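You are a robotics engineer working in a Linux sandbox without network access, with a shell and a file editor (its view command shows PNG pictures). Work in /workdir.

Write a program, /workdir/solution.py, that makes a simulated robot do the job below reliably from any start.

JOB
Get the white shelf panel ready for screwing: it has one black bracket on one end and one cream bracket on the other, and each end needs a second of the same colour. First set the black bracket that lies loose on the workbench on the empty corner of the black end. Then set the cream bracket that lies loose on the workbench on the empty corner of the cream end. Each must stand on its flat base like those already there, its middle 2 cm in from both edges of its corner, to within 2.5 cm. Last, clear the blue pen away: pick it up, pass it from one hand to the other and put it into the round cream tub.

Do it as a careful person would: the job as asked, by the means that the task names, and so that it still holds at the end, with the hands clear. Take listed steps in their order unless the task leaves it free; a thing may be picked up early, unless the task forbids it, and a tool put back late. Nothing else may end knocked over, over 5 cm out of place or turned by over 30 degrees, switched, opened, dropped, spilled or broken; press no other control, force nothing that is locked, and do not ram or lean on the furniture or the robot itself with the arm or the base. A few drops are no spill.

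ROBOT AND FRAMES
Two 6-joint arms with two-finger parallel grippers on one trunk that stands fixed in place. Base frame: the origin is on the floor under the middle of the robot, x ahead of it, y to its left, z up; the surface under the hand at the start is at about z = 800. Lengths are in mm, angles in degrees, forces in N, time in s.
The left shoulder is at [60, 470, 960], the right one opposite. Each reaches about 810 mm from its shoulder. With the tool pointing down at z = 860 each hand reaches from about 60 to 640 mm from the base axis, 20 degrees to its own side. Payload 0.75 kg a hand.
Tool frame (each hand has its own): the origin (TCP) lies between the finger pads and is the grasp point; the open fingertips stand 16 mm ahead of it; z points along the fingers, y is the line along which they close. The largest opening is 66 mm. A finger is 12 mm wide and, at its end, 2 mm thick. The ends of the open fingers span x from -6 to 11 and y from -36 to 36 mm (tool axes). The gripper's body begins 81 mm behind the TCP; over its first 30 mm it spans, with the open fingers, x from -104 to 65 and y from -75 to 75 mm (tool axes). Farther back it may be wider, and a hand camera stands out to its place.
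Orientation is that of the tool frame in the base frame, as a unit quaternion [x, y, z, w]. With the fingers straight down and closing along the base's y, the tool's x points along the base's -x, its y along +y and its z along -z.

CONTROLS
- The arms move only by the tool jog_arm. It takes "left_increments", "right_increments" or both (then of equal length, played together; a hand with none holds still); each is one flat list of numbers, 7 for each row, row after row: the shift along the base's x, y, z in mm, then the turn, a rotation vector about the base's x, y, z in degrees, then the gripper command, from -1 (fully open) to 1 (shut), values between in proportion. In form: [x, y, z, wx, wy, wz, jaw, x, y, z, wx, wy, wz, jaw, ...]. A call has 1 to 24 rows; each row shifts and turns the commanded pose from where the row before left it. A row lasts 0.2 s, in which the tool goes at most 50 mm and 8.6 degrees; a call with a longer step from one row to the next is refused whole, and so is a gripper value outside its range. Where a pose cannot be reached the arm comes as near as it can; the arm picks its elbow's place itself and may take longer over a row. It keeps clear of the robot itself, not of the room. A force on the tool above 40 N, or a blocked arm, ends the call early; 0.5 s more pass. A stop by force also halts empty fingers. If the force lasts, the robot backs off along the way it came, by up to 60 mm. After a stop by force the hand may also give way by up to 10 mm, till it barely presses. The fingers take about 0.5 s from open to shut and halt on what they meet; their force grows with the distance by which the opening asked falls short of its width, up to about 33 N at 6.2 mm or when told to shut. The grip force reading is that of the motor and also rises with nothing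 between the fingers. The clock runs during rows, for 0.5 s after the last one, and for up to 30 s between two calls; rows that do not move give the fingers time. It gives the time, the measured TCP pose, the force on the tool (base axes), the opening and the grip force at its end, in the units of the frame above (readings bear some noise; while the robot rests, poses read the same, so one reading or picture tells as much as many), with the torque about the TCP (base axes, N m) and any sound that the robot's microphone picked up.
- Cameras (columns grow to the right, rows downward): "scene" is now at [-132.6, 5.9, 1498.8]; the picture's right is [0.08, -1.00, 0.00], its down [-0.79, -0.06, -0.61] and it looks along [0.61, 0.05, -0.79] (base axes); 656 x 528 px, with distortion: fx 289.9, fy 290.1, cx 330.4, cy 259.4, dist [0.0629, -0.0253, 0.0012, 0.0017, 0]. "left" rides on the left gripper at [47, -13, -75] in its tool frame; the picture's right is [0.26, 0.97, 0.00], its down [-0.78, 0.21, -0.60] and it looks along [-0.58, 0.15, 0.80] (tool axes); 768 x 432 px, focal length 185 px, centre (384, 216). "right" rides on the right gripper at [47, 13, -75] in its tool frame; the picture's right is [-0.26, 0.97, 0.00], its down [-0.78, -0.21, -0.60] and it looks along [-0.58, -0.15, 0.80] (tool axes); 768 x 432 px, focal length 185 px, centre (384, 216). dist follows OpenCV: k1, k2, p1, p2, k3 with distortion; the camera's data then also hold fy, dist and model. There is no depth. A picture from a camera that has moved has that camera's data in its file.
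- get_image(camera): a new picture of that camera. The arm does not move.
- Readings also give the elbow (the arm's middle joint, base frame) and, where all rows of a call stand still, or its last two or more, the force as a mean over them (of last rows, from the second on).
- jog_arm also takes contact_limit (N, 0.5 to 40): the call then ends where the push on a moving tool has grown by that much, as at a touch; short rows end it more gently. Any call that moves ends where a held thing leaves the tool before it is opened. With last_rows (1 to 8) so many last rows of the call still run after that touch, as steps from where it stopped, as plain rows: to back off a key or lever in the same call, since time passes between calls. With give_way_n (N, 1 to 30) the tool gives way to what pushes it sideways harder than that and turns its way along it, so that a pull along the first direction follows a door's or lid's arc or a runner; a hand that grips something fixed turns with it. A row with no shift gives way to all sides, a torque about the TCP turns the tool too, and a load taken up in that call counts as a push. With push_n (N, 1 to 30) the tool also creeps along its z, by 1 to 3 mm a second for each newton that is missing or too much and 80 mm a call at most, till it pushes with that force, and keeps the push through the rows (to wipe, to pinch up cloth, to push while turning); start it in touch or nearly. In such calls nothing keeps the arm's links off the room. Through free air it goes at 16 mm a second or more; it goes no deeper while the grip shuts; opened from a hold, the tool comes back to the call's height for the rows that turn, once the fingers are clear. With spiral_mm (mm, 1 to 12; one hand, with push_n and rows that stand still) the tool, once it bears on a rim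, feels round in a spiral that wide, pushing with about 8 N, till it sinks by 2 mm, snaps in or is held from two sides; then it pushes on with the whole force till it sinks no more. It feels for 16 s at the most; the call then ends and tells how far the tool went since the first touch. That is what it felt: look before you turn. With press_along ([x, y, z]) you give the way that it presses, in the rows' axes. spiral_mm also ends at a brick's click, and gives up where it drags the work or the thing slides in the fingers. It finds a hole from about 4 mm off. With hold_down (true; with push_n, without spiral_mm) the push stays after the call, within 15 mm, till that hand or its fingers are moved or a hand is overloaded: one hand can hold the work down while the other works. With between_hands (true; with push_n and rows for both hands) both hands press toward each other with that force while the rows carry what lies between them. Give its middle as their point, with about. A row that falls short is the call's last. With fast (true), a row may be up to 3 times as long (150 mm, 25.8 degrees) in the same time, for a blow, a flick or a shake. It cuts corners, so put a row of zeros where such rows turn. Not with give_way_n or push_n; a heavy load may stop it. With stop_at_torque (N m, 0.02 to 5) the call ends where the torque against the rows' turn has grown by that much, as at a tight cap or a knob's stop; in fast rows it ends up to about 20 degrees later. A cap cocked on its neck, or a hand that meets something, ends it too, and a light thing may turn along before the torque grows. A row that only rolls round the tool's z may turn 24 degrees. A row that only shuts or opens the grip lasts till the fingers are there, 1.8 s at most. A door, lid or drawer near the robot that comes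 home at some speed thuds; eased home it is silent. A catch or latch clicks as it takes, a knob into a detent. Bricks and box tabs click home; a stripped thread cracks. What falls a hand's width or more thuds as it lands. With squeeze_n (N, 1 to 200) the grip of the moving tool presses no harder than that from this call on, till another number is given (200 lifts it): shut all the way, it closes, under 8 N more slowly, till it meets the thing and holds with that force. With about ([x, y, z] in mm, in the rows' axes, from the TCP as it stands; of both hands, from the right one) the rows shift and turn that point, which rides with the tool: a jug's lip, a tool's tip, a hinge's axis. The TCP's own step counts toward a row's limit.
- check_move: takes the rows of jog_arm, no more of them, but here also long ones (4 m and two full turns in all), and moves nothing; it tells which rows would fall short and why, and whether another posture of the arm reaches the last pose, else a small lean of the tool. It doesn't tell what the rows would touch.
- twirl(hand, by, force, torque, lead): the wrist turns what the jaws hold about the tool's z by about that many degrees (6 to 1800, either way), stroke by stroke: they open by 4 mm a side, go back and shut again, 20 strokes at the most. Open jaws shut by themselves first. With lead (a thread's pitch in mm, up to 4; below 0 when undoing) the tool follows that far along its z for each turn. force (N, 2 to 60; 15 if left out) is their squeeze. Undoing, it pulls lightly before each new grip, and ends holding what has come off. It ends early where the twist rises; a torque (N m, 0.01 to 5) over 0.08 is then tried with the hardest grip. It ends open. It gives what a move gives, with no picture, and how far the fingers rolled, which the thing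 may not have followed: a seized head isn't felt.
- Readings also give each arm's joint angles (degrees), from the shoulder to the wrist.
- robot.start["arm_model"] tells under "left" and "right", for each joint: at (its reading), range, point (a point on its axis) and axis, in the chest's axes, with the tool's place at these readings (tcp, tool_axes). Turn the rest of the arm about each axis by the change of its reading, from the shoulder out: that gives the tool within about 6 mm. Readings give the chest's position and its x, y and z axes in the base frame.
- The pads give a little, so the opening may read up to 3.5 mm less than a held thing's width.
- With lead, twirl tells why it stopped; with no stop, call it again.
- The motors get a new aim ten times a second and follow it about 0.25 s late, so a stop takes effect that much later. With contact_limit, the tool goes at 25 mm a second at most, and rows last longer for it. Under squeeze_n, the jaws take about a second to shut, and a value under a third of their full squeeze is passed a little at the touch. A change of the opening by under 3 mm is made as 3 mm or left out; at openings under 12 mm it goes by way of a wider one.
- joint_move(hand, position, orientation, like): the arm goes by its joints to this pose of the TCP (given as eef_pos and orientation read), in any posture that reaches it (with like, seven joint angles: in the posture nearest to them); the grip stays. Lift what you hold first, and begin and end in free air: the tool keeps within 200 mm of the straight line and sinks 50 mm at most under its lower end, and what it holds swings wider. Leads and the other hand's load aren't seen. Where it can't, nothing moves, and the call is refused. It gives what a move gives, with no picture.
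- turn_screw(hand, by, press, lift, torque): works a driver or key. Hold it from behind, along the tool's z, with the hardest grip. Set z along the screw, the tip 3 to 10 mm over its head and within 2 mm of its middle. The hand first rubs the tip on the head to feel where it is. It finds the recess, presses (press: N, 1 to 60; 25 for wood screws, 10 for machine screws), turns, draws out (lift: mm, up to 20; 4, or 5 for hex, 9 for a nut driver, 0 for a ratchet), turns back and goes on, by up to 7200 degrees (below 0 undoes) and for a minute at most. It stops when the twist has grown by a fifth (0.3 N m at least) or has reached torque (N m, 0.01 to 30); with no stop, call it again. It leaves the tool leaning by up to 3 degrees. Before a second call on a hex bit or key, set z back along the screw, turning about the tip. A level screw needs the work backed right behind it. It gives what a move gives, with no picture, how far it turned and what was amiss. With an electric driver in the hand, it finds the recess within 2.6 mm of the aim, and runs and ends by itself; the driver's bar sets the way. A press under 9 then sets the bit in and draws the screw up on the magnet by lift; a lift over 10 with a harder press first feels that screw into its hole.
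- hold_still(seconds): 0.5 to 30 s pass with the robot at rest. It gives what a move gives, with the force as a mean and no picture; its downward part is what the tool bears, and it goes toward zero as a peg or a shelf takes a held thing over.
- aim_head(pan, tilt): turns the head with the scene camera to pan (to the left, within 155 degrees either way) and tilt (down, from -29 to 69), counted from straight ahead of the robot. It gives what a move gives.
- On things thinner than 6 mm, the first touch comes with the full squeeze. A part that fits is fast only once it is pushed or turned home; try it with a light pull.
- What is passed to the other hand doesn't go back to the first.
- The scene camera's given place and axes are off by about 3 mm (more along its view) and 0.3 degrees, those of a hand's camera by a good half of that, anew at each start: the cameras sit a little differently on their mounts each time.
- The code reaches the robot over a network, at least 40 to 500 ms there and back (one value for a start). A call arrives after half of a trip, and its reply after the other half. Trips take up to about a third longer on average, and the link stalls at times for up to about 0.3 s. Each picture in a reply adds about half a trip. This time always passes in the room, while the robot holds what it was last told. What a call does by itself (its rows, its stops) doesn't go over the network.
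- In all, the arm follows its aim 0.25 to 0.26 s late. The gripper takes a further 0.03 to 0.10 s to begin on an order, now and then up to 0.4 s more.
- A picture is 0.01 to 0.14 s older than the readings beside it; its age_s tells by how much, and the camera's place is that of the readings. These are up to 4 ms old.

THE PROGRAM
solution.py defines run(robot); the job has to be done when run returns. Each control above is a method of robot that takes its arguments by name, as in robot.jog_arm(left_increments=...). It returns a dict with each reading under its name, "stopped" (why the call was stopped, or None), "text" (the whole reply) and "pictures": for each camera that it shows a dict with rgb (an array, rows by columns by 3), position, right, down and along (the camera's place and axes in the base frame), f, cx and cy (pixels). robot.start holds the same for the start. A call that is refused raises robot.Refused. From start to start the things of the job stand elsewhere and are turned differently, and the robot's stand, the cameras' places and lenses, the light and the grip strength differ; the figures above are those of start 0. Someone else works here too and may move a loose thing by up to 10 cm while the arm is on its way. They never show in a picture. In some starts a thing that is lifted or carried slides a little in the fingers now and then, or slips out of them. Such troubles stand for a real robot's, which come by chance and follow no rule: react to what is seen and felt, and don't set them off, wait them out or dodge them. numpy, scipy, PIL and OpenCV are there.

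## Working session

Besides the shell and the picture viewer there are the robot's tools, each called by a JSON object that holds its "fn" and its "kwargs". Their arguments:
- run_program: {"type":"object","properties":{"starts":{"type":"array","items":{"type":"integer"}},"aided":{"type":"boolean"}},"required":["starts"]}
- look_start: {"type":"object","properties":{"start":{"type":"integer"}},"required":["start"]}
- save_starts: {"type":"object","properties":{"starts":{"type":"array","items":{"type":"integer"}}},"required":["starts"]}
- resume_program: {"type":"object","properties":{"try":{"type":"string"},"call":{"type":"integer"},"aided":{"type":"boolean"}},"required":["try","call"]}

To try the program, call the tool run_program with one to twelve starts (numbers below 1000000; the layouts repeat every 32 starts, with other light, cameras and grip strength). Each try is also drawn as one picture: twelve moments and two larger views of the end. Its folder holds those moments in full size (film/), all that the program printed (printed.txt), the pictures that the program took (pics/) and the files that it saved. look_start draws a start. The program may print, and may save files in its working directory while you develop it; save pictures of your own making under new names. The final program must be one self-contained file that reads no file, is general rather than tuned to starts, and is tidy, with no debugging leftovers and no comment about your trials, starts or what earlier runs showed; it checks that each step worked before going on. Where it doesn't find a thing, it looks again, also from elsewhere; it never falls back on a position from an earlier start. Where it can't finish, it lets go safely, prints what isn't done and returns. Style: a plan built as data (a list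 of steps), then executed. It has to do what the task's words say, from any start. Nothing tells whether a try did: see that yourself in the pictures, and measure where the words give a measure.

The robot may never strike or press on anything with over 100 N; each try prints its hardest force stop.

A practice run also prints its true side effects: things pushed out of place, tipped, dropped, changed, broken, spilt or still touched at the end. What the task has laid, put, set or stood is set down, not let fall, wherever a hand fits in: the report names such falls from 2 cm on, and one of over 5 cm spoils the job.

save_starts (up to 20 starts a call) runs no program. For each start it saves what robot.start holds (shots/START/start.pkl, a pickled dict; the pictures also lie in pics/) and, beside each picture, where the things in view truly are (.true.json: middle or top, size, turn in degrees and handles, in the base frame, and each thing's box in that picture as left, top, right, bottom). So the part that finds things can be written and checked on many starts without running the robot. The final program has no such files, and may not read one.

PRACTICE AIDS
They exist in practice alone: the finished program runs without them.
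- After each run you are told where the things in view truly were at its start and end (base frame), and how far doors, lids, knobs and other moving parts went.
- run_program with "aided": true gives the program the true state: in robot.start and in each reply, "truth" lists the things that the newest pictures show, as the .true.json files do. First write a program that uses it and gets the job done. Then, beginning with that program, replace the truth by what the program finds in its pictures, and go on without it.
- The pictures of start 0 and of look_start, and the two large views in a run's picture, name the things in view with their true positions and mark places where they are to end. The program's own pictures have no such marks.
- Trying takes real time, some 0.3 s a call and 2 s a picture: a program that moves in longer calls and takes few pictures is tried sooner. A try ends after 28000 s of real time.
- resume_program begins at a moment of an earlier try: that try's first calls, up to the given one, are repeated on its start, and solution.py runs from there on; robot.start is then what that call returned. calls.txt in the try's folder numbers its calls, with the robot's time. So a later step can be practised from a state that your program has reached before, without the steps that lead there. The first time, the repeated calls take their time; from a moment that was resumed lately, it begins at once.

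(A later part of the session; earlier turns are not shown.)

```bash
cd /workdir && cat parts/p1_base.py parts/p2a_view.py parts/p2b_panel.py
```

```text
"""Sets two brackets on a shelf panel, then passes a pen from hand to hand into a tub.

Lengths are in mm and angles in degrees. Poses are 4 x 4 matrices, in the base frame
unless they are said to be in a tool's frame.
"""
import itertools
from collections import Counter, namedtuple

import cv2
import numpy as np
from scipy import ndimage
from scipy.optimize import least_squares, minimize
from scipy.spatial.transform import Rotation

BENCH_Z = 800.0
PANEL_LENGTH, PANEL_WIDTH, PANEL_THICKNESS = 350.0, 137.0, 10.0
PANEL_Z = BENCH_Z + PANEL_THICKNESS
INSET = 20.0
PEN_LENGTH, PEN_RADIUS = 127.0, 4.3  # the length is that of the blue part, without the nib
TUB_RADIUS, TUB_FOOT_RADIUS, TUB_HEIGHT, TUB_FLOOR = 37.5, 34.0, 85.0, 12.0

FULL_GAP = 66.0
FINGERTIP, FINGER_WIDTH = np.array([3.0, 0.0, 16.0]), 12.0
UP = np.array([0.0, 0.0, 1.0])


class Setback(Exception):
    """A step did not work out; it may be tried again after a new look."""


# ---------------------------------------------------------------- geometry

def unit(vectors):
    return vectors / (np.linalg.norm(vectors, axis=-1, keepdims=True) + 1e-12)


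def turn(rotation_vector):
    return cv2.Rodrigues(np.radians(np.asarray(rotation_vector, float)))[0]


def turn_vector(rotation):
    return Rotation.from_matrix(rotation).as_rotvec(degrees=True)


def turn_x(angle):
    return turn([angle, 0, 0])


def turn_y(angle):
    return turn([0, angle, 0])


def turn_z(angle):
    return turn([0, 0, angle])


def bearing(vector):
    return np.degrees(np.arctan2(vector[1], vector[0]))


def frame(origin=(0, 0, 0), axes=np.eye(3)):
    pose = np.eye(4)
    pose[:3, :3], pose[:3, 3] = axes, origin
    return pose


def twist(values):
    """The pose for a shift and a rotation vector."""
    return frame(values[:3], turn(values[3:]))


def step_between(start, end):
    """The shift and the rotation vector, in base axes, from one pose to another."""
    return np.r_[end[:3, 3] - start[:3, 3], turn_vector(end[:3, :3] @ start[:3, :3].T)]


def stepped(pose, step):
    return frame(pose[:3, 3] + step[:3], turn(step[3:]) @ pose[:3, :3])


def shifted(pose, shift):
    return frame(pose[:3, 3] + shift, pose[:3, :3])


def backed_off(tool, distance):
    return shifted(tool, -distance * tool[:3, 2])


def about(pivot, motion):
    return frame(pivot) @ motion @ frame(-np.asarray(pivot))


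def apart(one, other):
    """The distance between points as seen from above."""
    return np.linalg.norm((one - other)[..., :2], axis=-1)


def out_of(pose, points):
    return np.asarray(points) @ pose[:3, :3].T + pose[:3, 3]


def into(pose, points):
    return (np.asarray(points) - pose[:3, 3]) @ pose[:3, :3]


def tool_axes(heading, tilt, roll=0.0):
    """Fingers down, swung up by `tilt` towards `heading`, the hand camera underneath."""
    return turn_z(heading) @ turn_y(180 - tilt) @ turn_z(roll)


# ---------------------------------------------------------------- cameras

class View:
    """One picture with the camera that took it."""

    FINGER_PARTS = (
        [(-3, 0, 18), (11, 0, 18), (11, 3, 18), (-19, 6, -57), (22, 6, -57), (22, 26, -57),
         (-19, 26, -57)],
        list(itertools.product((20, 30), (4, 26), (-57, -38))),
        list(itertools.product((-19, 22), (6, 27), (-80, -56))))

    def __init__(self, picture):
        self.rgb = np.asarray(picture["rgb"], np.float32)
        axes = np.array([picture["right"], picture["down"], picture["along"]]).T
        self.pose = frame(picture["position"], Rotation.from_matrix(axes).as_matrix())
        self.focal = np.array([picture["f"], picture.get("fy", picture["f"])])
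        self.centre = np.array([picture["cx"], picture["cy"]])
        self.distortion = picture.get("dist", np.zeros(5))
        self.tone = np.log(cv2.GaussianBlur(self.rgb, (0, 0), 0.7) + 10)
        self.warmth = self.tone[..., 0] - self.tone[..., 2]
        self.clear = np.ones(self.rgb.shape[:2], np.float32)
        self.glare = ramp(self.rgb.min(2), 235, 250)
        shade = np.dstack([np.exp(self.tone / 2) / 8, self.warmth / 2])
        down, right = np.gradient(shade, axis=(0, 1))
        self.contrast = np.dstack([(right * right).sum(2), (right * down).sum(2),
                                   (down * down).sum(2)])

    @property
    def eye(self):
        return self.pose[:3, 3]

    def zone(self, corners):
        """Per pixel: 1 in the part of the picture that these corners span."""
        outline = cv2.convexHull(self.project(corners).astype(np.int32))
        return cv2.fillConvexPoly(np.zeros_like(self.clear), outline, 1)

    def hide(self, corners):
        self.clear *= 1 - self.zone(corners)

    def hide_fingers(self, tool, gap):
        for part, side in itertools.product(self.FINGER_PARTS, (-1, 1)):
            self.hide(out_of(tool, (np.array(part) + [0, gap / 2, 0]) * [1, side, 1]))

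    def project(self, points):
        local = into(self.pose, points)
        flat = local[..., :2] / np.maximum(local[..., 2:], 1)
        x, y = flat[..., 0], flat[..., 1]
        k1, k2, p1, p2, k3 = self.distortion
        r2 = np.minimum(x * x + y * y, 3)
        gain = 1 + r2 * (k1 + r2 * (k2 + r2 * k3))
        return np.stack([x * gain + 2 * p1 * x * y + p2 * (r2 + 2 * x * x),
                         y * gain + 2 * p2 * x * y + p1 * (r2 + 2 * y * y)],
                        -1) * self.focal + self.centre

    def rays(self, pixels):
        flat = (np.reshape(pixels, (-1, 1, 2)) - self.centre) / self.focal
        flat = cv2.undistortPoints(flat, np.eye(3), np.array(self.distortion, float))[:, 0]
        return unit(np.c_[flat, np.ones(len(flat))] @ self.pose[:3, :3].T)

    def on_level(self, pixels, z):
        rays = self.rays(pixels)
        return self.eye + rays * (z - self.eye[2]) / np.minimum(rays[:, 2:], -1e-3)

    def level_map(self, z):
        """For each pixel, the point that it shows on a level."""
        rows, columns = np.indices(self.clear.shape)
        return self.on_level(np.stack([columns, rows], -1), z).reshape(self.rgb.shape)

    def scale_at(self, point):
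        """Pixels per mm."""
        return self.outline(point, self.pose[:3, 0])[2]

    def read(self, image, points):
        """An image's values where the points appear."""
        return sample(image, self.project(points))

    def outline(self, points, tangents):
        """Pixels, normals and lengths per mm of short pieces of edge."""
        pixels = self.project(points)
        along = self.project(points + tangents) - pixels
        return pixels, unit(along)[..., ::-1] * [-1, 1], np.linalg.norm(along, axis=-1)

    def edge_support(self, pixels, normals, lengths):
        """How well pieces of edge lie on the picture's edges; hidden pieces count nothing."""
        xx, xy, yy = np.moveaxis(sample(self.contrast, pixels), -1, 0)
        nx, ny = normals[..., 0].astype(np.float32), normals[..., 1].astype(np.float32)
        across = np.abs(xx * nx * nx + 2 * xy * nx * ny + yy * ny * ny)
        strength = np.maximum(np.sqrt(across) - np.sqrt(np.abs(xx + yy - across)), 0)
        expected = 0.25 - 0.2 * sample(self.glare, pixels)
        support = (strength / (strength + 0.07) - expected) * sample(self.clear, pixels)
        return (support * lengths).sum(-1)

    def wood_warmth(self):
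        """The log ratio of red to blue that the bench top has in this picture."""
        grid = bench_grid(BENCH_Z)[::3, ::3]
        warmth = self.read(self.warmth * self.clear, grid)
        return np.median(warmth[warmth > 0.25]) if (warmth > 0.25).any() else 0.6


def sample(image, pixels):
    """An image's values at the pixels, 0 outside it."""
    spots = np.asarray(pixels, np.float32).reshape(len(pixels), -1, 2)
    values = cv2.remap(image.astype(np.float32, copy=False), spots, None, cv2.INTER_LINEAR)
    return values.reshape(pixels.shape[:-1] + image.shape[2:])


GRID_STEP = 3.0


def bench_grid(z):
    """Points on a level that cover all the bench within the arms' reach."""
    x, y = np.meshgrid(np.arange(120, 860, GRID_STEP), np.arange(-700, 700, GRID_STEP))
    return np.stack([x, y, np.full_like(x, z)], -1)


def disc(radius, hole=-1.0):
    """An averaging kernel on the bench grid: a disc, or with `hole` a ring."""
    reach = int(radius / GRID_STEP)
    distance = GRID_STEP * np.hypot(*np.mgrid[-reach:reach + 1, -reach:reach + 1])
    kernel = ((distance <= radius) & (distance > hole)).astype(np.float32)
    return kernel / kernel.sum()


def averaged(image, kernel):
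    return cv2.filter2D(image.astype(np.float32), -1, kernel, borderType=cv2.BORDER_CONSTANT)


def circle(middle, radius):
    return middle + np.array([radius * turn_z(angle)[:, 0] for angle in range(0, 360, 15)])


def ramp(values, low, high):
    return np.clip((values - low) / (high - low), 0, 1)


def woodiness(view):
    """Per pixel: 1 for the colour of the bench top, 0 for anything else."""
    green = view.tone[..., 1] - view.tone[..., 2]
    return (ramp(view.warmth - view.wood_warmth(), -0.4, -0.2)
            * ramp(green - 0.2 * view.warmth, -0.05, 0.05))


# ---------------------------------------------------------------- finding the panel

def panel_outline(view, panel):
    """Points and tangents (panel frame) of the line where the panel meets its background."""
    half = np.array([PANEL_LENGTH, PANEL_WIDTH, 0]) / 2
    eye = into(panel, view.eye)
    points, tangents = [], []
    for outward in np.array([[1, 0, 0], [0, 1, 0], [-1, 0, 0], [0, -1, 0]]):
        along = np.cross(UP, outward)
        middle = outward * half
        middle[2] = -PANEL_THICKNESS * ((eye - middle) @ outward > 0)
        for offset in np.arange(4 - abs(along @ half), abs(along @ half) - 3, 4):
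            points.append(middle + offset * along)
            tangents.append(along)
    return np.array(points), np.array(tangents)


def panel_edges(view, panel, reach):
    """Where the panel's outline shows within `reach` pixels of where it is expected.

    Gives points of the outline (panel frame), the pixels found and the outward normals.
    """
    points, tangents = panel_outline(view, panel)
    pixels, normals, _ = view.outline(out_of(panel, points), tangents @ panel[:3, :3].T)
    offsets = np.arange(-reach - 4, reach + 4.1, 0.5)
    lines = pixels[:, None] + offsets[:, None] * normals[:, None]
    warmth, blue = sample(view.warmth, lines), sample(view.tone[..., 2], lines)
    clear = sample(view.clear, lines)
    rise = ((warmth[:, 10:-6] - warmth[:, 6:-10]) * clear[:, :-16] * clear[:, 16:]
            * (blue[:, :-16] > blue[:, 16:] + 0.15) * (warmth[:, :-16] < 0.35)
            * (blue[:, :-16] > np.log(70)))
    found = rise.max(1) > 0.08
    pixels = pixels + offsets[rise.argmax(1) + 8, None] * normals
    return points[found], pixels[found], normals[found]


def fit_panel(view, panel, pivot, spread, reaches, guesses=((0, 0),)):
    """Corrects the panel's pose by its outline, sought within each of `reaches` in turn.

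    `spread` is the doubt in the shift, and in the turn about `pivot`, in the panel's own axes.
    The search begins at each of `guesses`, which are level shifts in units of that doubt.
    Gives the pose and the number of outline points that fit on the sides or, if fewer, the ends.
    """
    def corrected(values):
        return panel @ about(pivot, twist(values * spread))

    def misfit(values, soft, points, pixels, normals):
        off = ((view.project(out_of(corrected(values), points)) - pixels) * normals).sum(1)
        return np.r_[values, np.sign(off) * soft * np.sqrt(np.log1p((off / soft) ** 2)) / 2]

    fits = []
    for guess in guesses:
        values = np.r_[guess, np.zeros(4)]
        for reach in reaches:
            edges = panel_edges(view, corrected(values), reach)
            fit = least_squares(misfit, values, args=(reach / 4, *edges))
            values = fit.x
        on_ends = np.abs(edges[0][np.abs(fit.fun[6:]) < 0.55, 0]) == PANEL_LENGTH / 2
        counts = on_ends.sum(), (~on_ends).sum()
        fits.append((np.sqrt(counts).sum() - 0.15 * values @ values, values, min(counts)))
    _, values, fitting = max(fits, key=lambda found: found[0])
    return corrected(values), fitting


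def find_panel(view):
    """The pose of the middle of the panel's top face, x along its length; None if not seen."""
    grid = bench_grid(PANEL_Z)
    wood = view.read(woodiness(view), grid)
    blue = view.read(view.tone[..., 2], grid)
    if (wood > 0.5).sum() < 1000:
        return None
    white = (1 - wood) * ramp(blue - np.median(blue[wood > 0.5]), 0, 0.4)
    rows, columns = GRID_STEP * np.mgrid[-72:73, -72:73]
    candidates = []
    for yaw in range(-90, 90, 4):
        local = np.abs(np.stack([columns, rows], -1) @ turn_z(yaw)[:2, :2])
        beyond = (local - [PANEL_LENGTH / 2, PANEL_WIDTH / 2]).max(-1)
        face, border = beyond < 0, (beyond > 4) & (beyond < 22)
        score = averaged(white, face / face.sum()) * averaged(wood, border / border.sum())
        candidates.append((score.max(), yaw, score.argmax()))
    score, yaw, index = max(candidates)
    rough = frame(grid.reshape(-1, 3)[index], turn_z(yaw))
    panel, fitting = fit_panel(view, rough, np.zeros(3), [20, 20, 0, 0, 0, 5], (7, 4))
    return panel if score > 0.4 and fitting >= 10 else None


def panel_close_up(view, panel, point):
    """The panel's pose as a hand's camera has it, most exact at `point`; None if not there."""
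    panel, fitting = fit_panel(view, panel, into(panel, point), [12, 12, 6, 3, 3, 4], (40, 16, 6),
                               ((0, 0), (1, 0), (-1, 0), (0, 1), (0, -1)))
    return panel if fitting >= 6 else None


def hide_panel_edges(view, panel):
    """Keeps the panel's strong edges from passing for those of something else."""
    corners = np.array([[1, 1, 0], [1, -1, 0], [-1, -1, 0], [-1, 1, 0]]) / 2
    corners = corners * [PANEL_LENGTH, PANEL_WIDTH, 0]
    band = np.zeros_like(view.clear)
    for side in zip(corners, np.roll(corners, 1, 0)):
        top = out_of(panel, np.linspace(*side, 30))
        top = top[into(view.pose, top)[:, 2] > 20]
        if len(top):
            band += view.zone(np.concatenate([top, top - PANEL_THICKNESS * panel[:3, 2]]))
    view.clear *= cv2.dilate(band, np.ones((7, 7))) == 0


def beyond_panel(panel, points):
    """How far points lie outside the panel's outline; below 0 is inside."""
    return (np.abs(into(panel, points)[..., :2]) - [PANEL_LENGTH / 2, PANEL_WIDTH / 2]).max(-1)


def surface_under(panel, point):
    return PANEL_Z if beyond_panel(panel, point) < 0 else BENCH_Z


class Clutter:
    """The room that things other than the panel may take up, judged by their outlines."""

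    HAND = np.array([(x, y, z) for xs, ys, z in (((-20, 25), (-40, 40), 0),
                                                 ((-30, 40), (-60, 60), -40),
                                                 ((55, 80), (-40, 0, 40), -50),
                                                 ((-40, 40), (-90, -60, 60, 90), -70),
                                                 ((-120, -80), (-35, 35), -80))
                     for x in xs for y in ys], float)

    def __init__(self, view, panel):
        foreign = (woodiness(view) < 0.5) & (beyond_panel(panel, view.level_map(PANEL_Z)) > 10)
        self.view, self.bulky = view, ndimage.binary_opening(foreign, np.ones((7, 7)))

    def at(self, points):
        """How many of the points may lie inside something; high ones count less."""
        heights = points[:, 2] - BENCH_Z
        columns = points[:, None] - np.outer(heights, np.linspace(0, 1, 5))[..., None] * UP
        return self.view.read(self.bulky, columns).min(1) @ (1 - ramp(heights, 60, 150))

    def round_hand(self, tool):
        return self.at(out_of(tool, self.HAND))
```

```bash
cd /workdir && cat parts/p2c_bracket.py parts/p2d_pen.py
```

```text
# ---------------------------------------------------------------- finding the brackets

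class Bracket:
    """The bracket's shape: a socket on a flat base with two ears, which lie along x.

    Its frame has the origin in the middle of the socket and z towards the socket's mouth.
    """

    HALF = np.array([7.5, 9.5, 9.4])
    WALL, EAR_RADIUS, EAR_THICKNESS, HOLE_RADIUS = 2.0, 6.85, 2.85, 2.55
    EAR = np.array([13.65, 2.6])
    RESTS = [np.eye(3), turn_x(90), turn_x(-90), turn_x(180), turn_y(129), turn_y(-129)]

    def __init__(self):
        (x, y, z), (ear_x, ear_y), radius = self.HALF, self.EAR, self.EAR_RADIUS
        ear_z, inner_x, inner_y = self.EAR_THICKNESS - z, x - self.WALL, y - self.WALL

        def arc(size, angles, level):
            return [(*(self.EAR + size * turn_z(angle)[:2, 0]), level) for angle in angles]

        chains = [[(0, -y, z), (x, -y, z), (x, y, z), (0, y, z)],
                  [(0, -inner_y, z), (inner_x, -inner_y, z), (inner_x, inner_y, z),
                   (0, inner_y, z)],
                  [(0, -y, -z), (x, -y, -z), (x, ear_y - radius, -z)],
                  [(0, y, -z), (x, y, -z)],
                  [(x, -y, -z), (x, -y, z)],
                  [(x, ear_y - radius, ear_z), (x, y, ear_z), (x, y, z)],
                  arc(self.HOLE_RADIUS, range(0, 361, 45), 1 - z)]
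        for level in (-z, ear_z):
            chains.append([(x, ear_y - radius, level), *arc(radius, range(-90, 91, 20), level),
                           (x, ear_y + radius, level)])
        pieces = []
        for chain in map(np.array, chains):
            for start, end in zip(chain, chain[1:]):
                knots = np.linspace(start, end, int(np.linalg.norm(end - start) / 2.5) + 2)
                pieces += zip((knots[1:] + knots[:-1]) / 2, np.diff(knots, axis=0))
        pieces = np.concatenate([pieces, np.array(pieces) * [-1, 1, 1]])
        self.points, self.tangents = pieces[:, 0], pieces[:, 1]

    def resting(self, point, axes):
        """Its pose with these axes when it touches a level surface, its middle over `point`."""
        return frame(point - (self.points @ axes[2]).min() * UP, axes)

    def edges_seen_from(self, eye):
        depths = np.array([1, 2, 3.5, 6, 10, 15, 21])[:, None]
        sight = self.points[:, None] + unit(eye - self.points)[:, None] * depths
        x, y = np.abs(sight[..., 0]) - self.EAR[0], sight[..., 1] - self.EAR[1]
        height = sight[..., 2] + self.HALF[2]
        in_ear = ((np.hypot(np.maximum(x, 0), y) < self.EAR_RADIUS - 0.1) & (np.hypot(x, y) > 4)
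                  & (height > 0) & (height < self.EAR_THICKNESS))
        seen = ~(in_ear | (np.abs(sight) < self.HALF).all(-1)).any(1)
        return self.points[seen], self.tangents[seen]


BRACKET = Bracket()
LEAST_MARK = 0.05
SURE_SUPPORT, FAINT_SUPPORT = 60.0, 28.0
Corners = namedtuple("Corners", "taken empty")


def peaks(score, grid, least, count=20):
    """The places and heights of the highest separate peaks of a score on the bench grid."""
    tops = (score > least) & (score == ndimage.maximum_filter(score, 13))
    order = np.argsort(-score[tops])[:count]
    return list(zip(grid[tops][order], score[tops][order]))


def panel_marks(view, panel, points):
    """How much darker than the panel the picture is round each point, over the panel's face."""
    face = (beyond_panel(panel, view.level_map(PANEL_Z)) < -6) & (view.clear > 0)
    if not face.any():
        return np.zeros(points.shape[:-1])
    blue = view.tone[..., 2]
    filled = np.where(face, blue, np.median(blue[face]))
    backdrop = cv2.medianBlur((40 * filled).astype(np.uint8), 25) / 40
    marks = np.maximum(backdrop - blue - 0.03, 0) * face
    return view.read(cv2.GaussianBlur(marks, (0, 0), 2), points)


def corner_marks(view, panel, corners):
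    """How strongly a thing shows at each of these corners, and just where (panel frame)."""
    around = np.array(list(itertools.product(range(-24, 25, 2), range(-24, 25, 2), [12])))
    marks = panel_marks(view, panel, out_of(panel, np.array(corners)[:, None] + around))
    weights = (marks + 1e-3) ** 3
    return marks.max(1), corners + weights @ around / weights.sum(1, keepdims=True)


def find_corners(view, panel):
    """For each colour, the taken and the empty corner of its end; None if that isn't clear."""
    ends = []
    for end in (-1, 1):
        corners = np.array([[end * (PANEL_LENGTH / 2 - INSET), side * (PANEL_WIDTH / 2 - INSET), 0]
                            for side in (-1, 1)])
        marks, _ = corner_marks(view, panel, corners)
        if marks.max() < max(LEAST_MARK, 3 * marks.min()):
            return None
        ends.append((marks.max(), Corners(*corners[np.argsort(-marks)])))
    lighter, darker = sorted(ends, key=lambda found: found[0])
    return {"cream": lighter[1], "black": darker[1]}


def spot_brackets(view, panel, colour):
    """Places where a thing of about a bracket's size and of this colour lies, likeliest first."""
    grid = bench_grid(BENCH_Z + 8)
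    on_panel = beyond_panel(panel, grid) < 7
    ground = np.maximum(view.read(woodiness(view), grid), on_panel)
    tone = view.read(view.tone[..., 0 if colour == "black" else 2], grid)
    tone[on_panel] = np.median(tone[(ground > 0.5) & ~on_panel])
    contrast = tone - cv2.medianBlur((40 * tone).astype(np.uint8), 21) / 40
    likeness = ramp(-contrast, 0.2, 0.6) if colour == "black" else ramp(contrast, 0.12, 0.45)
    likeness *= ~on_panel * view.read(blueness(view) < 0.15, grid)
    foreign = averaged(np.maximum(likeness, 1 - ground), disc(9))
    attached = cv2.dilate(foreign, (disc(43, 37) > 0).astype(np.uint8))
    score = averaged(likeness, disc(16)) * (1 - 0.75 * attached)
    spots = peaks(score * ramp(averaged(ground, disc(45, 27)), 0.2, 0.75), grid, 0.08)

    grid = bench_grid(PANEL_Z + 12)
    marks = panel_marks(view, panel, grid) * (beyond_panel(panel, grid) < 0)
    spots += [(spot, min(2 * mark, 0.5)) for spot, mark in peaks(marks, grid, LEAST_MARK)]
    return [spot for spot, _ in sorted(spots, key=lambda found: -found[1])]


def refine(score, steps):
    """Climbs a score from zero values, first trying these steps; gives the top and its values."""
    simplex = np.vstack([np.zeros(len(steps)), np.diag(steps)])
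    options = {"initial_simplex": simplex, "xatol": 0.05, "fatol": 0.01}
    fit = minimize(lambda values: -score(values), simplex[0], method="Nelder-Mead", options=options)
    return -fit.fun, fit.x


def fit_bracket(view, near, reach, rests=Bracket.RESTS, favour=1.15, least=SURE_SUPPORT):
    """The pose of a bracket within `reach` of a point, from its edges; None if none is there.

    `favour` is the weight that standing upright has against the other ways to lie;
    `least` is the support that those must find, since other things can look like them.
    """
    scale = view.scale_at(near)
    span = np.arange(-reach * scale, reach * scale, 1.5)
    shifts = np.array([shift for shift in itertools.product(span, span)
                       if np.hypot(*shift) < reach * scale])

    def outline(pose, edges):
        return view.outline(out_of(pose, edges[0]), edges[1] @ pose[:3, :3].T)

    def slide(axes):
        pose = frame(near, axes)
        pixels, normals, lengths = outline(pose, BRACKET.edges_seen_from(into(pose, view.eye)))
        support = view.edge_support(pixels + shifts[:, None], normals, lengths)
        middle = view.on_level(view.project(near) + shifts[support.argmax()], near[2])[0]
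        return support.max(), frame(middle, axes)

    def polish(rough):
        edges = BRACKET.edges_seen_from(into(rough, view.eye))
        ways = np.eye(6)
        ways[2, :3] = unit(rough[:3, 3] - view.eye)
        doubt = np.array([0, 0, 0.02, 0.05, 0.05, 0])

        def score(values):
            support = view.edge_support(*outline(stepped(rough, values @ ways), edges))
            return support / scale - doubt @ values ** 2

        support, values = refine(score, [1, 1, 4, 3, 3, 4])
        return support, stepped(rough, values * [1, 1, 1, 0, 0, 1] @ ways)

    fits = []
    for rest in rests:
        rough = sorted((slide(turn_z(yaw) @ rest) for yaw in range(0, 360, 10)),
                       key=lambda found: -found[0])
        fits += [polish(pose) for _, pose in rough[:3]]
    support, pose = max(fits, key=lambda found: found[0] * (favour if stands(found[1]) else 1))
    return pose if support > (FAINT_SUPPORT if stands(pose) else least) else None


def stands(bracket):
    return bracket[2, 2] > 0.9


def crowding(view, bracket, axis):
    """How far something other than bare bench is in the way of fingers closing along an axis."""
    own = view.zone(out_of(bracket, 1.15 * BRACKET.points))
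    taken = (1 - woodiness(view)) * (1 - own) * view.clear
    closing = bracket[:3, axis]
    room = np.array([way * closing + across * np.cross(UP, closing) - 3 * UP
                     for way in range(12, 25, 2) for across in (-7, 0, 7)])
    return max(view.read(taken, bracket[:3, 3] + side * room).mean() for side in (-1, 1))


def bracket_colour(view, bracket):
    inside = np.array(list(itertools.product(np.linspace(-0.85, 0.85, 5), repeat=3)))
    own = view.read(view.tone[..., 0], out_of(bracket, inside * Bracket.HALF))
    around = circle(bracket[:3, 3], 40)
    ground = view.read(view.tone[..., 0], around)[view.read(view.clear, around) > 0.9]
    return "black" if len(ground) and np.median(own) < np.median(ground) - 0.57 else "cream"


# ---------------------------------------------------------------- finding the pen and the tub

# The pen's frame has the origin in its middle and x along it.
PEN_ENDS = np.array([[-PEN_LENGTH / 2, 0, 0], [PEN_LENGTH / 2, 0, 0]])


def blueness(view):
    red, green, blue = np.moveaxis(view.tone, -1, 0)
    return np.minimum(blue - green, blue - red + 0.2) * view.clear


def spot_pen(view, tub):
    """The rough pose of a pen that lies outside the tub; None if none is seen."""
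    grid = bench_grid(BENCH_Z + PEN_RADIUS)
    blue = view.read(ramp(blueness(view), -0.02, 0.22) * (1 - over_tub(view, tub)), grid)
    rows, columns = GRID_STEP * np.mgrid[-24:25, -24:25]
    candidates = []
    for yaw in range(0, 180, 3):
        local = np.abs(np.stack([columns, rows], -1) @ turn_z(yaw)[:2, :2])
        along, across = local[..., 0] < PEN_LENGTH / 2, local[..., 1]
        barrel, sides = along & (across < 3.5), along & (across > 9) & (across < 18)
        score = averaged(blue, barrel / barrel.sum() - sides / sides.sum())
        candidates.append((score.max(), yaw, score.argmax()))
    score, yaw, index = max(candidates)
    return frame(grid.reshape(-1, 3)[index], turn_z(yaw)) if score > 0.2 else None


def trace_pen(view, pen, reach, free_ends):
    """The blue streak within `reach` of where the pen is expected; None if there is none.

    Gives its two ends in pixels and, for each, whether the pen truly ends there.
    """
    expected = view.project(out_of(pen, PEN_ENDS))
    scale = view.scale_at(pen[:3, 3])
    zone = cv2.line(np.zeros(view.clear.shape, np.uint8), *expected.astype(int).tolist(), 1,
                    int(2 * reach * scale))
    blue = ndimage.binary_opening((blueness(view) > 0.24) & (zone > 0), np.ones((2, 2)))
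    pixels = np.argwhere(blue)[:, ::-1].astype(np.float32)
    if len(pixels) < 40:
        return None
    along, middle = cv2.fitLine(pixels, cv2.DIST_HUBER, 3 * scale, 0.01, 0.01).reshape(2, 2)
    along = along * np.sign(along @ (expected[1] - expected[0]))
    on_line = np.abs((pixels - middle) @ [-along[1], along[0]]) < 9 * scale
    if on_line.mean() < 0.6:
        return None
    ends = middle + np.sort((pixels[on_line] - middle) @ along)[[2, -3], None] * along
    beyond = sample(view.clear, ends + np.outer([-6, 6], along))
    return ends, (beyond > 0.9) & free_ends


def fit_pen(views, pen, spread, pivot=(0, 0, 0), free_ends=(True, True)):
    """Corrects the pen's pose by what the views show.

    `spread` is the doubt in the shift, and in the turn about `pivot`, in the pen's own axes.
    """
    streaks = [trace_pen(view, pen, 35 + 2 * max(spread[:3]), free_ends) for view in views]
    if not all(streaks):
        raise Setback("the pen is not in sight")

    def corrected(values):
        return pen @ about(pivot, twist(values * spread))

    def misfit(values):
        offs = [values]
        for view, (streak, true_ends) in zip(views, streaks):
            ends = view.project(out_of(corrected(values), PEN_ENDS))
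            along = unit(ends[1] - ends[0])
            offs += [(streak - ends) @ [-along[1], along[0]] / 2,
                     (streak - ends) @ along * true_ends / 4]
        return np.concatenate(offs)

    fit = least_squares(misfit, np.zeros(6))
    if np.abs(fit.fun).max() > 4:
        raise Setback("the pen is not where it was")
    return corrected(fit.x)


def tub_outline(view, feet):
    """The edges of a tub that stands on each of these places."""
    feet = np.reshape(feet, (-1, 1, 3))
    near = unit((view.eye - feet) * [1, 1, 0])
    aside = np.cross(UP, near)
    points, tangents = [], []
    for radius, height, half_arc in ((TUB_RADIUS, TUB_HEIGHT, 175), (TUB_FOOT_RADIUS, 0, 70),
                                     (TUB_RADIUS - 3, TUB_HEIGHT, 175)):
        angles = np.radians(np.arange(-half_arc, half_arc + 1, 10))[:, None]
        points.append(feet + height * UP
                      + radius * (np.cos(angles) * near + np.sin(angles) * aside))
        tangents.append(radius * np.radians(10) * (np.cos(angles) * aside - np.sin(angles) * near))
    lead = TUB_RADIUS / np.linalg.norm((view.eye - feet)[..., :2], axis=-1, keepdims=True)
    for side in (-1, 1):
        outward = unit(side * aside + lead * near)
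        wall = (TUB_RADIUS - TUB_FOOT_RADIUS) * outward + TUB_HEIGHT * UP
        points.append(feet + TUB_FOOT_RADIUS * outward + np.arange(0.05, 1, 0.1)[:, None] * wall)
        tangents.append(np.repeat(wall / 10, 10, 1))
    return view.outline(np.concatenate(points, 1), np.concatenate(tangents, 1))


def tub_support(view, feet):
    pixels, normals, lengths = tub_outline(view, feet)
    seen = (lengths * sample(view.clear, pixels)).sum(-1)
    return view.edge_support(pixels, normals, lengths) / np.maximum(seen, lengths.sum(-1) / 2)


def find_tub(view, near=None, level_doubt=2.0):
    """The middle of the tub's foot, whose level may be off by `level_doubt`; None if not seen."""
    grid = bench_grid(BENCH_Z)
    plain = (1 - woodiness(view)) * (np.ptp(view.tone, axis=2) < 0.45) * view.clear
    body = np.mean([view.read(plain, grid + [0, across, height])
                    for across in (-22, 0, 22) for height in (15, 45, 80)], 0)
    feet = grid[body > 0.45 if near is None else apart(grid, near) < 45]
    if not len(feet):
        return None
    support = np.concatenate([tub_support(view, batch)
                              for batch in np.array_split(feet, len(feet) // 3000 + 1)])
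    rough = feet[support.argmax()]
    ways = np.array([[1, 0, 0], [0, 1, 0], unit(rough + TUB_HEIGHT * UP - view.eye)])

    def score(values):
        return 100 * tub_support(view, rough + values @ ways)[0] - (values[2] / level_doubt) ** 2

    support, values = refine(score, [2, 2, level_doubt])
    return rough + values @ ways if support > (23 if near is None else 16) else None


def over_tub(view, tub):
    """The part of the picture where a pen that stands in the tub shows."""
    return view.zone(np.concatenate([circle(tub + TUB_HEIGHT * UP, TUB_RADIUS),
                                     circle(tub + PEN_LENGTH * UP, 1.7 * TUB_RADIUS)]))


def shows_pen_in_tub(view, tub):
    return (blueness(view) * over_tub(view, tub) > 0.2).sum() > 25
```

```bash
cd /workdir && cat parts/p3_arm.py parts/p4_grips.py
```

```text
# ---------------------------------------------------------------- arms

Load = namedtuple("Load", "thing pose")


class Kinematics:
    """Closed-form model of one arm: waist, shoulder, elbow and a three-axis wrist."""

    JOINTS = [0, 1, 3, 4, 5, 6]
    LOWEST = np.array([-165, -90, 42, -125, 12, -168])
    HIGHEST = np.array([165, 66, 168, 125, 112, 168])

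    def __init__(self, model, chest):
        points = np.array(model["point"])[self.JOINTS]
        upper = points[2] - points[1]
        self.shoulder = points[1] + chest
        self.upper = np.linalg.norm(upper)
        self.fore = np.linalg.norm(points[4] - points[2])
        self.hand = np.linalg.norm(model["tcp"] - points[4])
        self.mirror = np.sign(model["axis"][0][2])
        ahead = turn_z(self.mirror * model["at"][0])[:, 0]
        self.crook = bearing([upper @ ahead, upper[2]]) + model["at"][1]

    def pose_at(self, joints):
        waist, shoulder, elbow, forearm, wrist, roll = joints
        plane = turn_z(self.mirror * waist)
        upper = plane @ turn_y(shoulder - self.crook)
        fore = plane @ turn_y(shoulder + elbow - 90)
        hand = fore @ turn_x(self.mirror * forearm) @ turn_y(wrist) @ turn_x(self.mirror * roll)
        reach = self.upper * upper[:, 0] + self.fore * fore[:, 0] + self.hand * hand[:, 0]
        return frame(self.shoulder + reach, hand @ turn_y(90))

    def joints_for(self, pose):
        reach = pose[:3, 3] - self.hand * pose[:3, 2] - self.shoulder
        span, heading = np.linalg.norm(reach), bearing(reach)
        rise = np.degrees(np.arcsin(reach[2] / span))
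        links = np.array([self.upper, self.fore])
        cosines = (links ** 2 + span ** 2 - links[::-1] ** 2) / (2 * links * span)
        over, under = np.degrees(np.arccos(np.clip(cosines, -1, 1)))
        shoulder = self.crook - rise - over
        bend = (turn_z(heading) @ turn_y(under - rise)).T @ pose[:3, :3] @ turn_y(-90)
        return np.array([self.mirror * heading, shoulder, 90 - shoulder + under - rise,
                         self.mirror * bearing([-bend[2, 0], bend[1, 0]]),
                         np.degrees(np.arccos(np.clip(bend[0, 0], -1, 1))),
                         self.mirror * bearing([bend[0, 2], bend[0, 1]])])

    def ease(self, *poses):
        """How many degrees the tightest joint has to spare; below 0 is out of reach."""
        joints = np.array([self.joints_for(pose) for pose in poses])
        return np.minimum(joints - self.LOWEST, self.HIGHEST - joints).min()

    def nearest_joints(self, pose):
        return np.clip(self.joints_for(pose), self.LOWEST, self.HIGHEST)

    def lifted(self, pose, z):
        """The pose raised to a level, and drawn in so that the arm stays well bent."""
        inward = unit((self.shoulder - pose[:3, 3]) * [1, 1, 0])
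        poses = [shifted(pose, (z - pose[2, 3]) * UP + way * inward) for way in range(0, 200, 10)]
        return max(poses, key=lambda pose: min(self.joints_for(pose)[2], self.LOWEST[2] + 20))

    def heading_to(self, point):
        return bearing(point - self.shoulder)


class Arm(Kinematics):
    """Moves one hand, making up for the joints' friction.

    The readings are some millimetres off, but so is the hand's camera: what that camera
    finds close by is where the hand has to go by its readings.
    """

    # How far a joint's command lies beyond the joint while its angle falls, and while it rises.
    LAG = np.array([[-0.22, -2.35, -0.7, -0.15, -0.2, -0.2], [0.25, -0.2, 0.15, 0.15, 0.2, 0.25]])
    TRANSIT_Z = 1000.0
    EMPTY_GAP = 4.0

    def __init__(self, robot, side):
        super().__init__(robot.start["arm_model"][side], robot.start["chest position"])
        self.robot, self.side = robot, side
        self.lag = self.LAG.copy()
        self.jaw = -1.0
        self.load = None
        self.parked = False
        self.take(robot.start)
        self.command = self.pose

    def take(self, reply):
        axes = Rotation.from_quat(reply[self.side + "_orientation"]).as_matrix()
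        self.pose = frame(reply[self.side + "_eef_pos"], axes)
        self.joints = self.joints_for(self.pose)
        self.gap = reply[self.side + "_finger_gap"]

    def take_move(self, reply):
        """Takes the readings after a move and makes sure that it went as commanded."""
        self.take(reply)
        if reply["stopped"] or "out of reach" in reply["text"]:
            self.command = self.pose
            raise Setback(f"the {self.side} arm {reply['stopped'] or 'fell short'}")
        if self.load and self.gap < self.EMPTY_GAP:
            self.command = self.pose
            raise Setback(f"the {self.load.thing} slipped out of the {self.side} hand")

    def play(self, commands):
        """Leads the commanded pose through these poses, one row each where the limits allow."""
        rows, last = [], self.command
        for command in commands:
            step = step_between(last, command)
            parts = int(max(np.linalg.norm(step[:3]) / 48, np.linalg.norm(step[3:]) / 8.3)) + 1
            rows += [step / parts] * parts
            last = command
        self.parked = False
        for first in range(0, len(rows), 24):
            batch = rows[first:first + 24]
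            numbers = [float(value) for row in batch for value in (*row, self.jaw)]
            self.take_move(self.robot.jog_arm(**{self.side + "_increments": numbers}))
            for row in batch:
                self.command = stepped(self.command, row)

    def commands_for(self, path):
        """The poses to command so that the joints take this path in spite of their lag."""
        lead = np.clip(self.joints_for(self.command) - self.joints, *self.lag)
        last = self.joints.copy()
        for joints in path:
            moving = np.abs(joints - last) > 0.06
            lead = np.where(moving, np.where(joints > last, self.lag[1], self.lag[0]), lead)
            last[moving] = joints[moving]
            yield self.pose_at(joints + lead)

    def learn_lag(self, before):
        lead = self.joints_for(self.command) - self.joints
        for way, moved in enumerate((self.joints < before - 0.3, self.joints > before + 0.3)):
            moved &= np.abs(lead - self.lag[way]) < np.abs(lead - self.lag[1 - way])
            self.lag[way, moved] += 0.3 * (lead - self.lag[way])[moved]
        self.lag = np.clip(self.lag, self.LAG - 0.7, self.LAG + 0.7)

    def move(self, goal, speed=22.0):
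        """Goes to a pose: the tool on a straight line, the wrist the way its joints allow."""
        start = self.joints
        sweep = self.nearest_joints(goal) - start
        line = goal[:3, 3] - self.pose[:3, 3]
        count = int(max(np.linalg.norm(line), 3.5 * np.abs(sweep).max()) / speed) + 3
        path = []
        for share in (1 - np.cos(np.pi * np.arange(1, count + 1) / count)) / 2:
            axes = self.pose_at(start + share * sweep)[:3, :3]
            path.append(self.nearest_joints(frame(self.pose[:3, 3] + share * line, axes)))
        self.play(self.commands_for(path))
        self.learn_lag(start if count < 4 else path[-4])

    def rise_to(self, z):
        if self.pose[2, 3] < z - 20:
            self.move(self.lifted(self.pose, z))

    def travel(self, goal):
        """Goes to a pose over the top of whatever stands on the bench."""
        self.rise_to(max(self.TRANSIT_Z, goal[2, 3]))
        if goal[2, 3] < self.TRANSIT_Z - 20:
            self.move(self.lifted(goal, self.TRANSIT_Z))
        self.move(goal)

    def touch_down(self, goal, doubt=8.0):
        """Comes down on a pose whose level is in doubt, till the hand sinks no more."""
        self.move(shifted(goal, doubt * UP), speed=8)
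        step, levels = 2.0, [self.pose[2, 3]]
        path = [self.joints_for(shifted(self.pose, -depth * UP))
                for depth in np.arange(step, levels[0] - goal[2, 3] + doubt + 2 * step, step)]
        for command in list(self.commands_for(path)):
            self.play([command])
            levels.append(self.pose[2, 3])
            if len(levels) > 3 and levels[-3] - levels[-1] < 0.7 * step:
                self.play([shifted(self.command, 4 * step * UP)])
                return

    def swing(self, goal):
        """Goes through free air by the joints, which also makes the commanded pose known."""
        joints = self.nearest_joints(goal)
        goal = self.pose_at(joints)
        quaternion = Rotation.from_matrix(goal[:3, :3]).as_quat()
        self.take_move(self.robot.joint_move(hand=self.side, position=goal[:3, 3].tolist(),
                                             orientation=quaternion.tolist(),
                                             like=np.insert(joints, 2, 0.0).tolist()))
        self.command = goal

    def withdraw(self):
        """Leaves the work and, unless it carries a bracket, the scene camera's view of it."""
        self.take(self.robot.hold_still(seconds=0.5))
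        if self.load and self.gap < self.EMPTY_GAP or not self.load and self.gap < 25:
            self.open_to(32)
        if self.parked:
            return
        if self.load and self.load.thing != "pen":
            self.rise_to(PANEL_Z + 60)
            self.swing(self.pose)
            return
        if self.pose[2, 3] < self.TRANSIT_Z + 20:
            self.move(shifted(self.pose, 90 * UP) if self.load else backed_off(self.pose, 50))
        self.rise_to(self.TRANSIT_Z + 50)
        self.swing(frame([380 if self.load else 290, self.shoulder[1], 1120], tool_axes(0, 12)))
        self.parked = True

    def open_to(self, gap):
        self.load = None
        self.jaw = 1 - 2 * gap / FULL_GAP
        self.play([self.command] * 3)

    def grip(self, thing, pose, widths):
        """Shuts on a thing that has this pose in the tool's frame and one of these widths."""
        opening = self.gap
        self.open_to(0)
        if not min(widths) - 3.5 < self.gap < max(widths) + 4:
            self.open_to(opening)
            raise Setback(f"the {self.side} hand missed the {thing}")
        self.load = Load(thing, pose)

    def picture(self):
        view = View(self.robot.get_image(camera=self.side)["pictures"][self.side])
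        view.hide_fingers(self.pose, self.gap)
        return view


# ---------------------------------------------------------------- choosing grips

PITCHES = (0, 10, -10, 20, -20, 30, -35, 45)
PEN_GRIP = 41.0  # how far from the pen's middle either hand holds it
PEN_SLANT = 38.0  # between the pen and the fingers of the hand that takes it over
PEN_SEAT = np.array([3.0, 0.0, 4.0])  # where it then crosses those fingers


def cheapest(options, what):
    """The best of some pairs of a cost and a choice."""
    cost, choice = min(options, key=lambda option: option[0], default=(np.inf, None))
    if cost == np.inf:
        raise Setback(f"{what} is out of reach")
    return choice


def strain(arm, *poses):
    """A cost that grows as joints come near their limits."""
    ease = arm.ease(*poses)
    return np.inf if ease < 0 else max(18 - ease, 0)


def grip_pose(point, closing, pitch, drop):
    """The tool's pose with `point` between the fingers, whose tips end `drop` lower."""
    axes = np.c_[np.cross(UP, closing), closing, -UP] @ turn_y(-pitch)
    overlap = (drop - FINGER_WIDTH / 2 * abs(axes[2, 0])) / -axes[2, 2]
    return frame(point - axes @ (FINGERTIP - [0, 0, overlap]), axes)


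def bracket_moves(arm, bracket, axis, place, inward, clutter):
    """Costs of ways to take a bracket to a place, each with the grip and its axes at the place.

    The fingers close along the bracket's `axis`; along its x they must stay above the ears.
    The hand's camera sees the panel's edges best from the `inward` side of the place.
    A bracket that has fallen over is turned towards upright by as much as the hand can pitch.
    """
    mouth = bracket[:3, 2]
    if abs(bracket[2, axis]) > 0.1 or axis == 0 and mouth[2] < -0.5:
        return
    for sign, pitch in itertools.product((1, -1), PITCHES):
        closing = sign * bracket[:3, axis]
        righting = np.clip(bearing([mouth[2], np.cross(mouth, UP) @ closing]),
                           -np.ptp(PITCHES), np.ptp(PITCHES))
        if not min(PITCHES) - 1 < pitch - righting < max(PITCHES) + 1:
            continue
        grip = grip_pose(bracket[:3, 3], closing, pitch, 3.0 * axis + abs(pitch) / 20)
        cost = (strain(arm, grip, backed_off(grip, 40)) + 2 * clutter.round_hand(grip)
                + 0.2 * abs(pitch) + 6 * (axis == 0))
        for spin in range(0, 360, 15):
            axes = turn_z(spin) @ turn(righting * closing) @ bracket[:3, :3]
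            release = BRACKET.resting(place, axes) @ np.linalg.inv(bracket) @ grip
            sweep = np.abs(arm.joints_for(release) - arm.joints_for(grip))[3:].sum()
            yield (cost + strain(arm, release, shifted(release, 30 * UP), backed_off(release, 50))
                   + 2 * clutter.round_hand(release) - 3 * release[:3, 0] @ inward
                   + 0.01 * sweep), (grip, axes)


def resting_places(arm, panel, clutter):
    """Costs of the tool's poses that lay what the hand holds flat on the panel's bare part."""
    held = arm.load.pose
    half_length = PEN_LENGTH / 2 if arm.load.thing == "pen" else Bracket.EAR[0]
    for along, heading, pitch in itertools.product((-50, 0, 50), range(0, 360, 15), PITCHES):
        axes = tool_axes(heading, pitch)
        slope = abs(axes[2] @ held[:3, 0])
        middle = out_of(panel, [along, 0, 8 + half_length * slope])
        tool = frame(middle - axes @ held[:3, 3], axes)
        yield (strain(arm, tool, shifted(tool, 50 * UP)) + 2 * clutter.round_hand(tool)
               + 100 * slope), tool


def pen_grips(arm, pen, to_pass, clutter, panel):
    """Costs of ways to take up the pen, each with the pen's pose and the grip.

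    To be passed on, its long end lies away from the hand's camera; to be put away, towards it.
    """
    along, best_pitch = (PEN_GRIP, 0) if to_pass else (-PEN_GRIP, -35)
    for spin, pitch in itertools.product((0, 180), PITCHES):
        turned = pen @ frame(axes=turn_z(spin))
        point = out_of(turned, [along, 0, 0])
        grip = grip_pose(point, -turned[:3, 1], pitch, PEN_RADIUS)
        ledge = any(surface_under(panel, point + side * turned[:3, 1])
                    > surface_under(panel, point) for side in (-20, 20))
        yield (strain(arm, grip, backed_off(grip, 60)) + 2 * clutter.round_hand(grip)
               + 0.3 * abs(pitch - best_pitch) + 20 * ledge), (turned, grip)


def taking_pose(pen, like):
    """The tool's pose for taking over a pen that is held out, turned as little from `like` as may be."""
    closing = unit(like[:3, 1] - pen[:3, 0] * (pen[:3, 0] @ like[:3, 1]))
    axes = turn(np.degrees(np.cross(like[:3, 1], closing))) @ like[:3, :3]
    return frame(out_of(pen, [-PEN_GRIP, 0, 0]) - axes @ PEN_SEAT, axes)


def pen_insertions(arm, tub):
    """Costs of ways to stand the held pen in the tub, each with the poses above and in it.

    The pen is best let go leaning, much as it will come to rest.
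    """
    held, depth = arm.load.pose, TUB_HEIGHT - TUB_FLOOR
    for swerve, tilt in itertools.product(range(-45, 46, 15), range(0, 81, 4)):
        axes = tool_axes(arm.heading_to(tub) + swerve, tilt)
        pointing, tip = axes @ held[:3, 0], axes @ out_of(held, PEN_ENDS[1])
        lean = np.degrees(np.arccos(-pointing[2]))
        if lean > 30:
            continue
        above = frame(tub + (TUB_HEIGHT + 30) * UP - tip, axes)
        inside = frame(tub + (TUB_FLOOR + depth / 2) * UP - tip
                       - pointing / pointing[2] * depth / 2, axes)
        sweep = np.abs(arm.joints_for(above) - arm.joints).max()
        yield (strain(arm, above, inside) + 0.4 * abs(lean - 18) + 0.15 * tilt
               + 0.03 * abs(swerve) + 0.02 * sweep), (above, inside)
```

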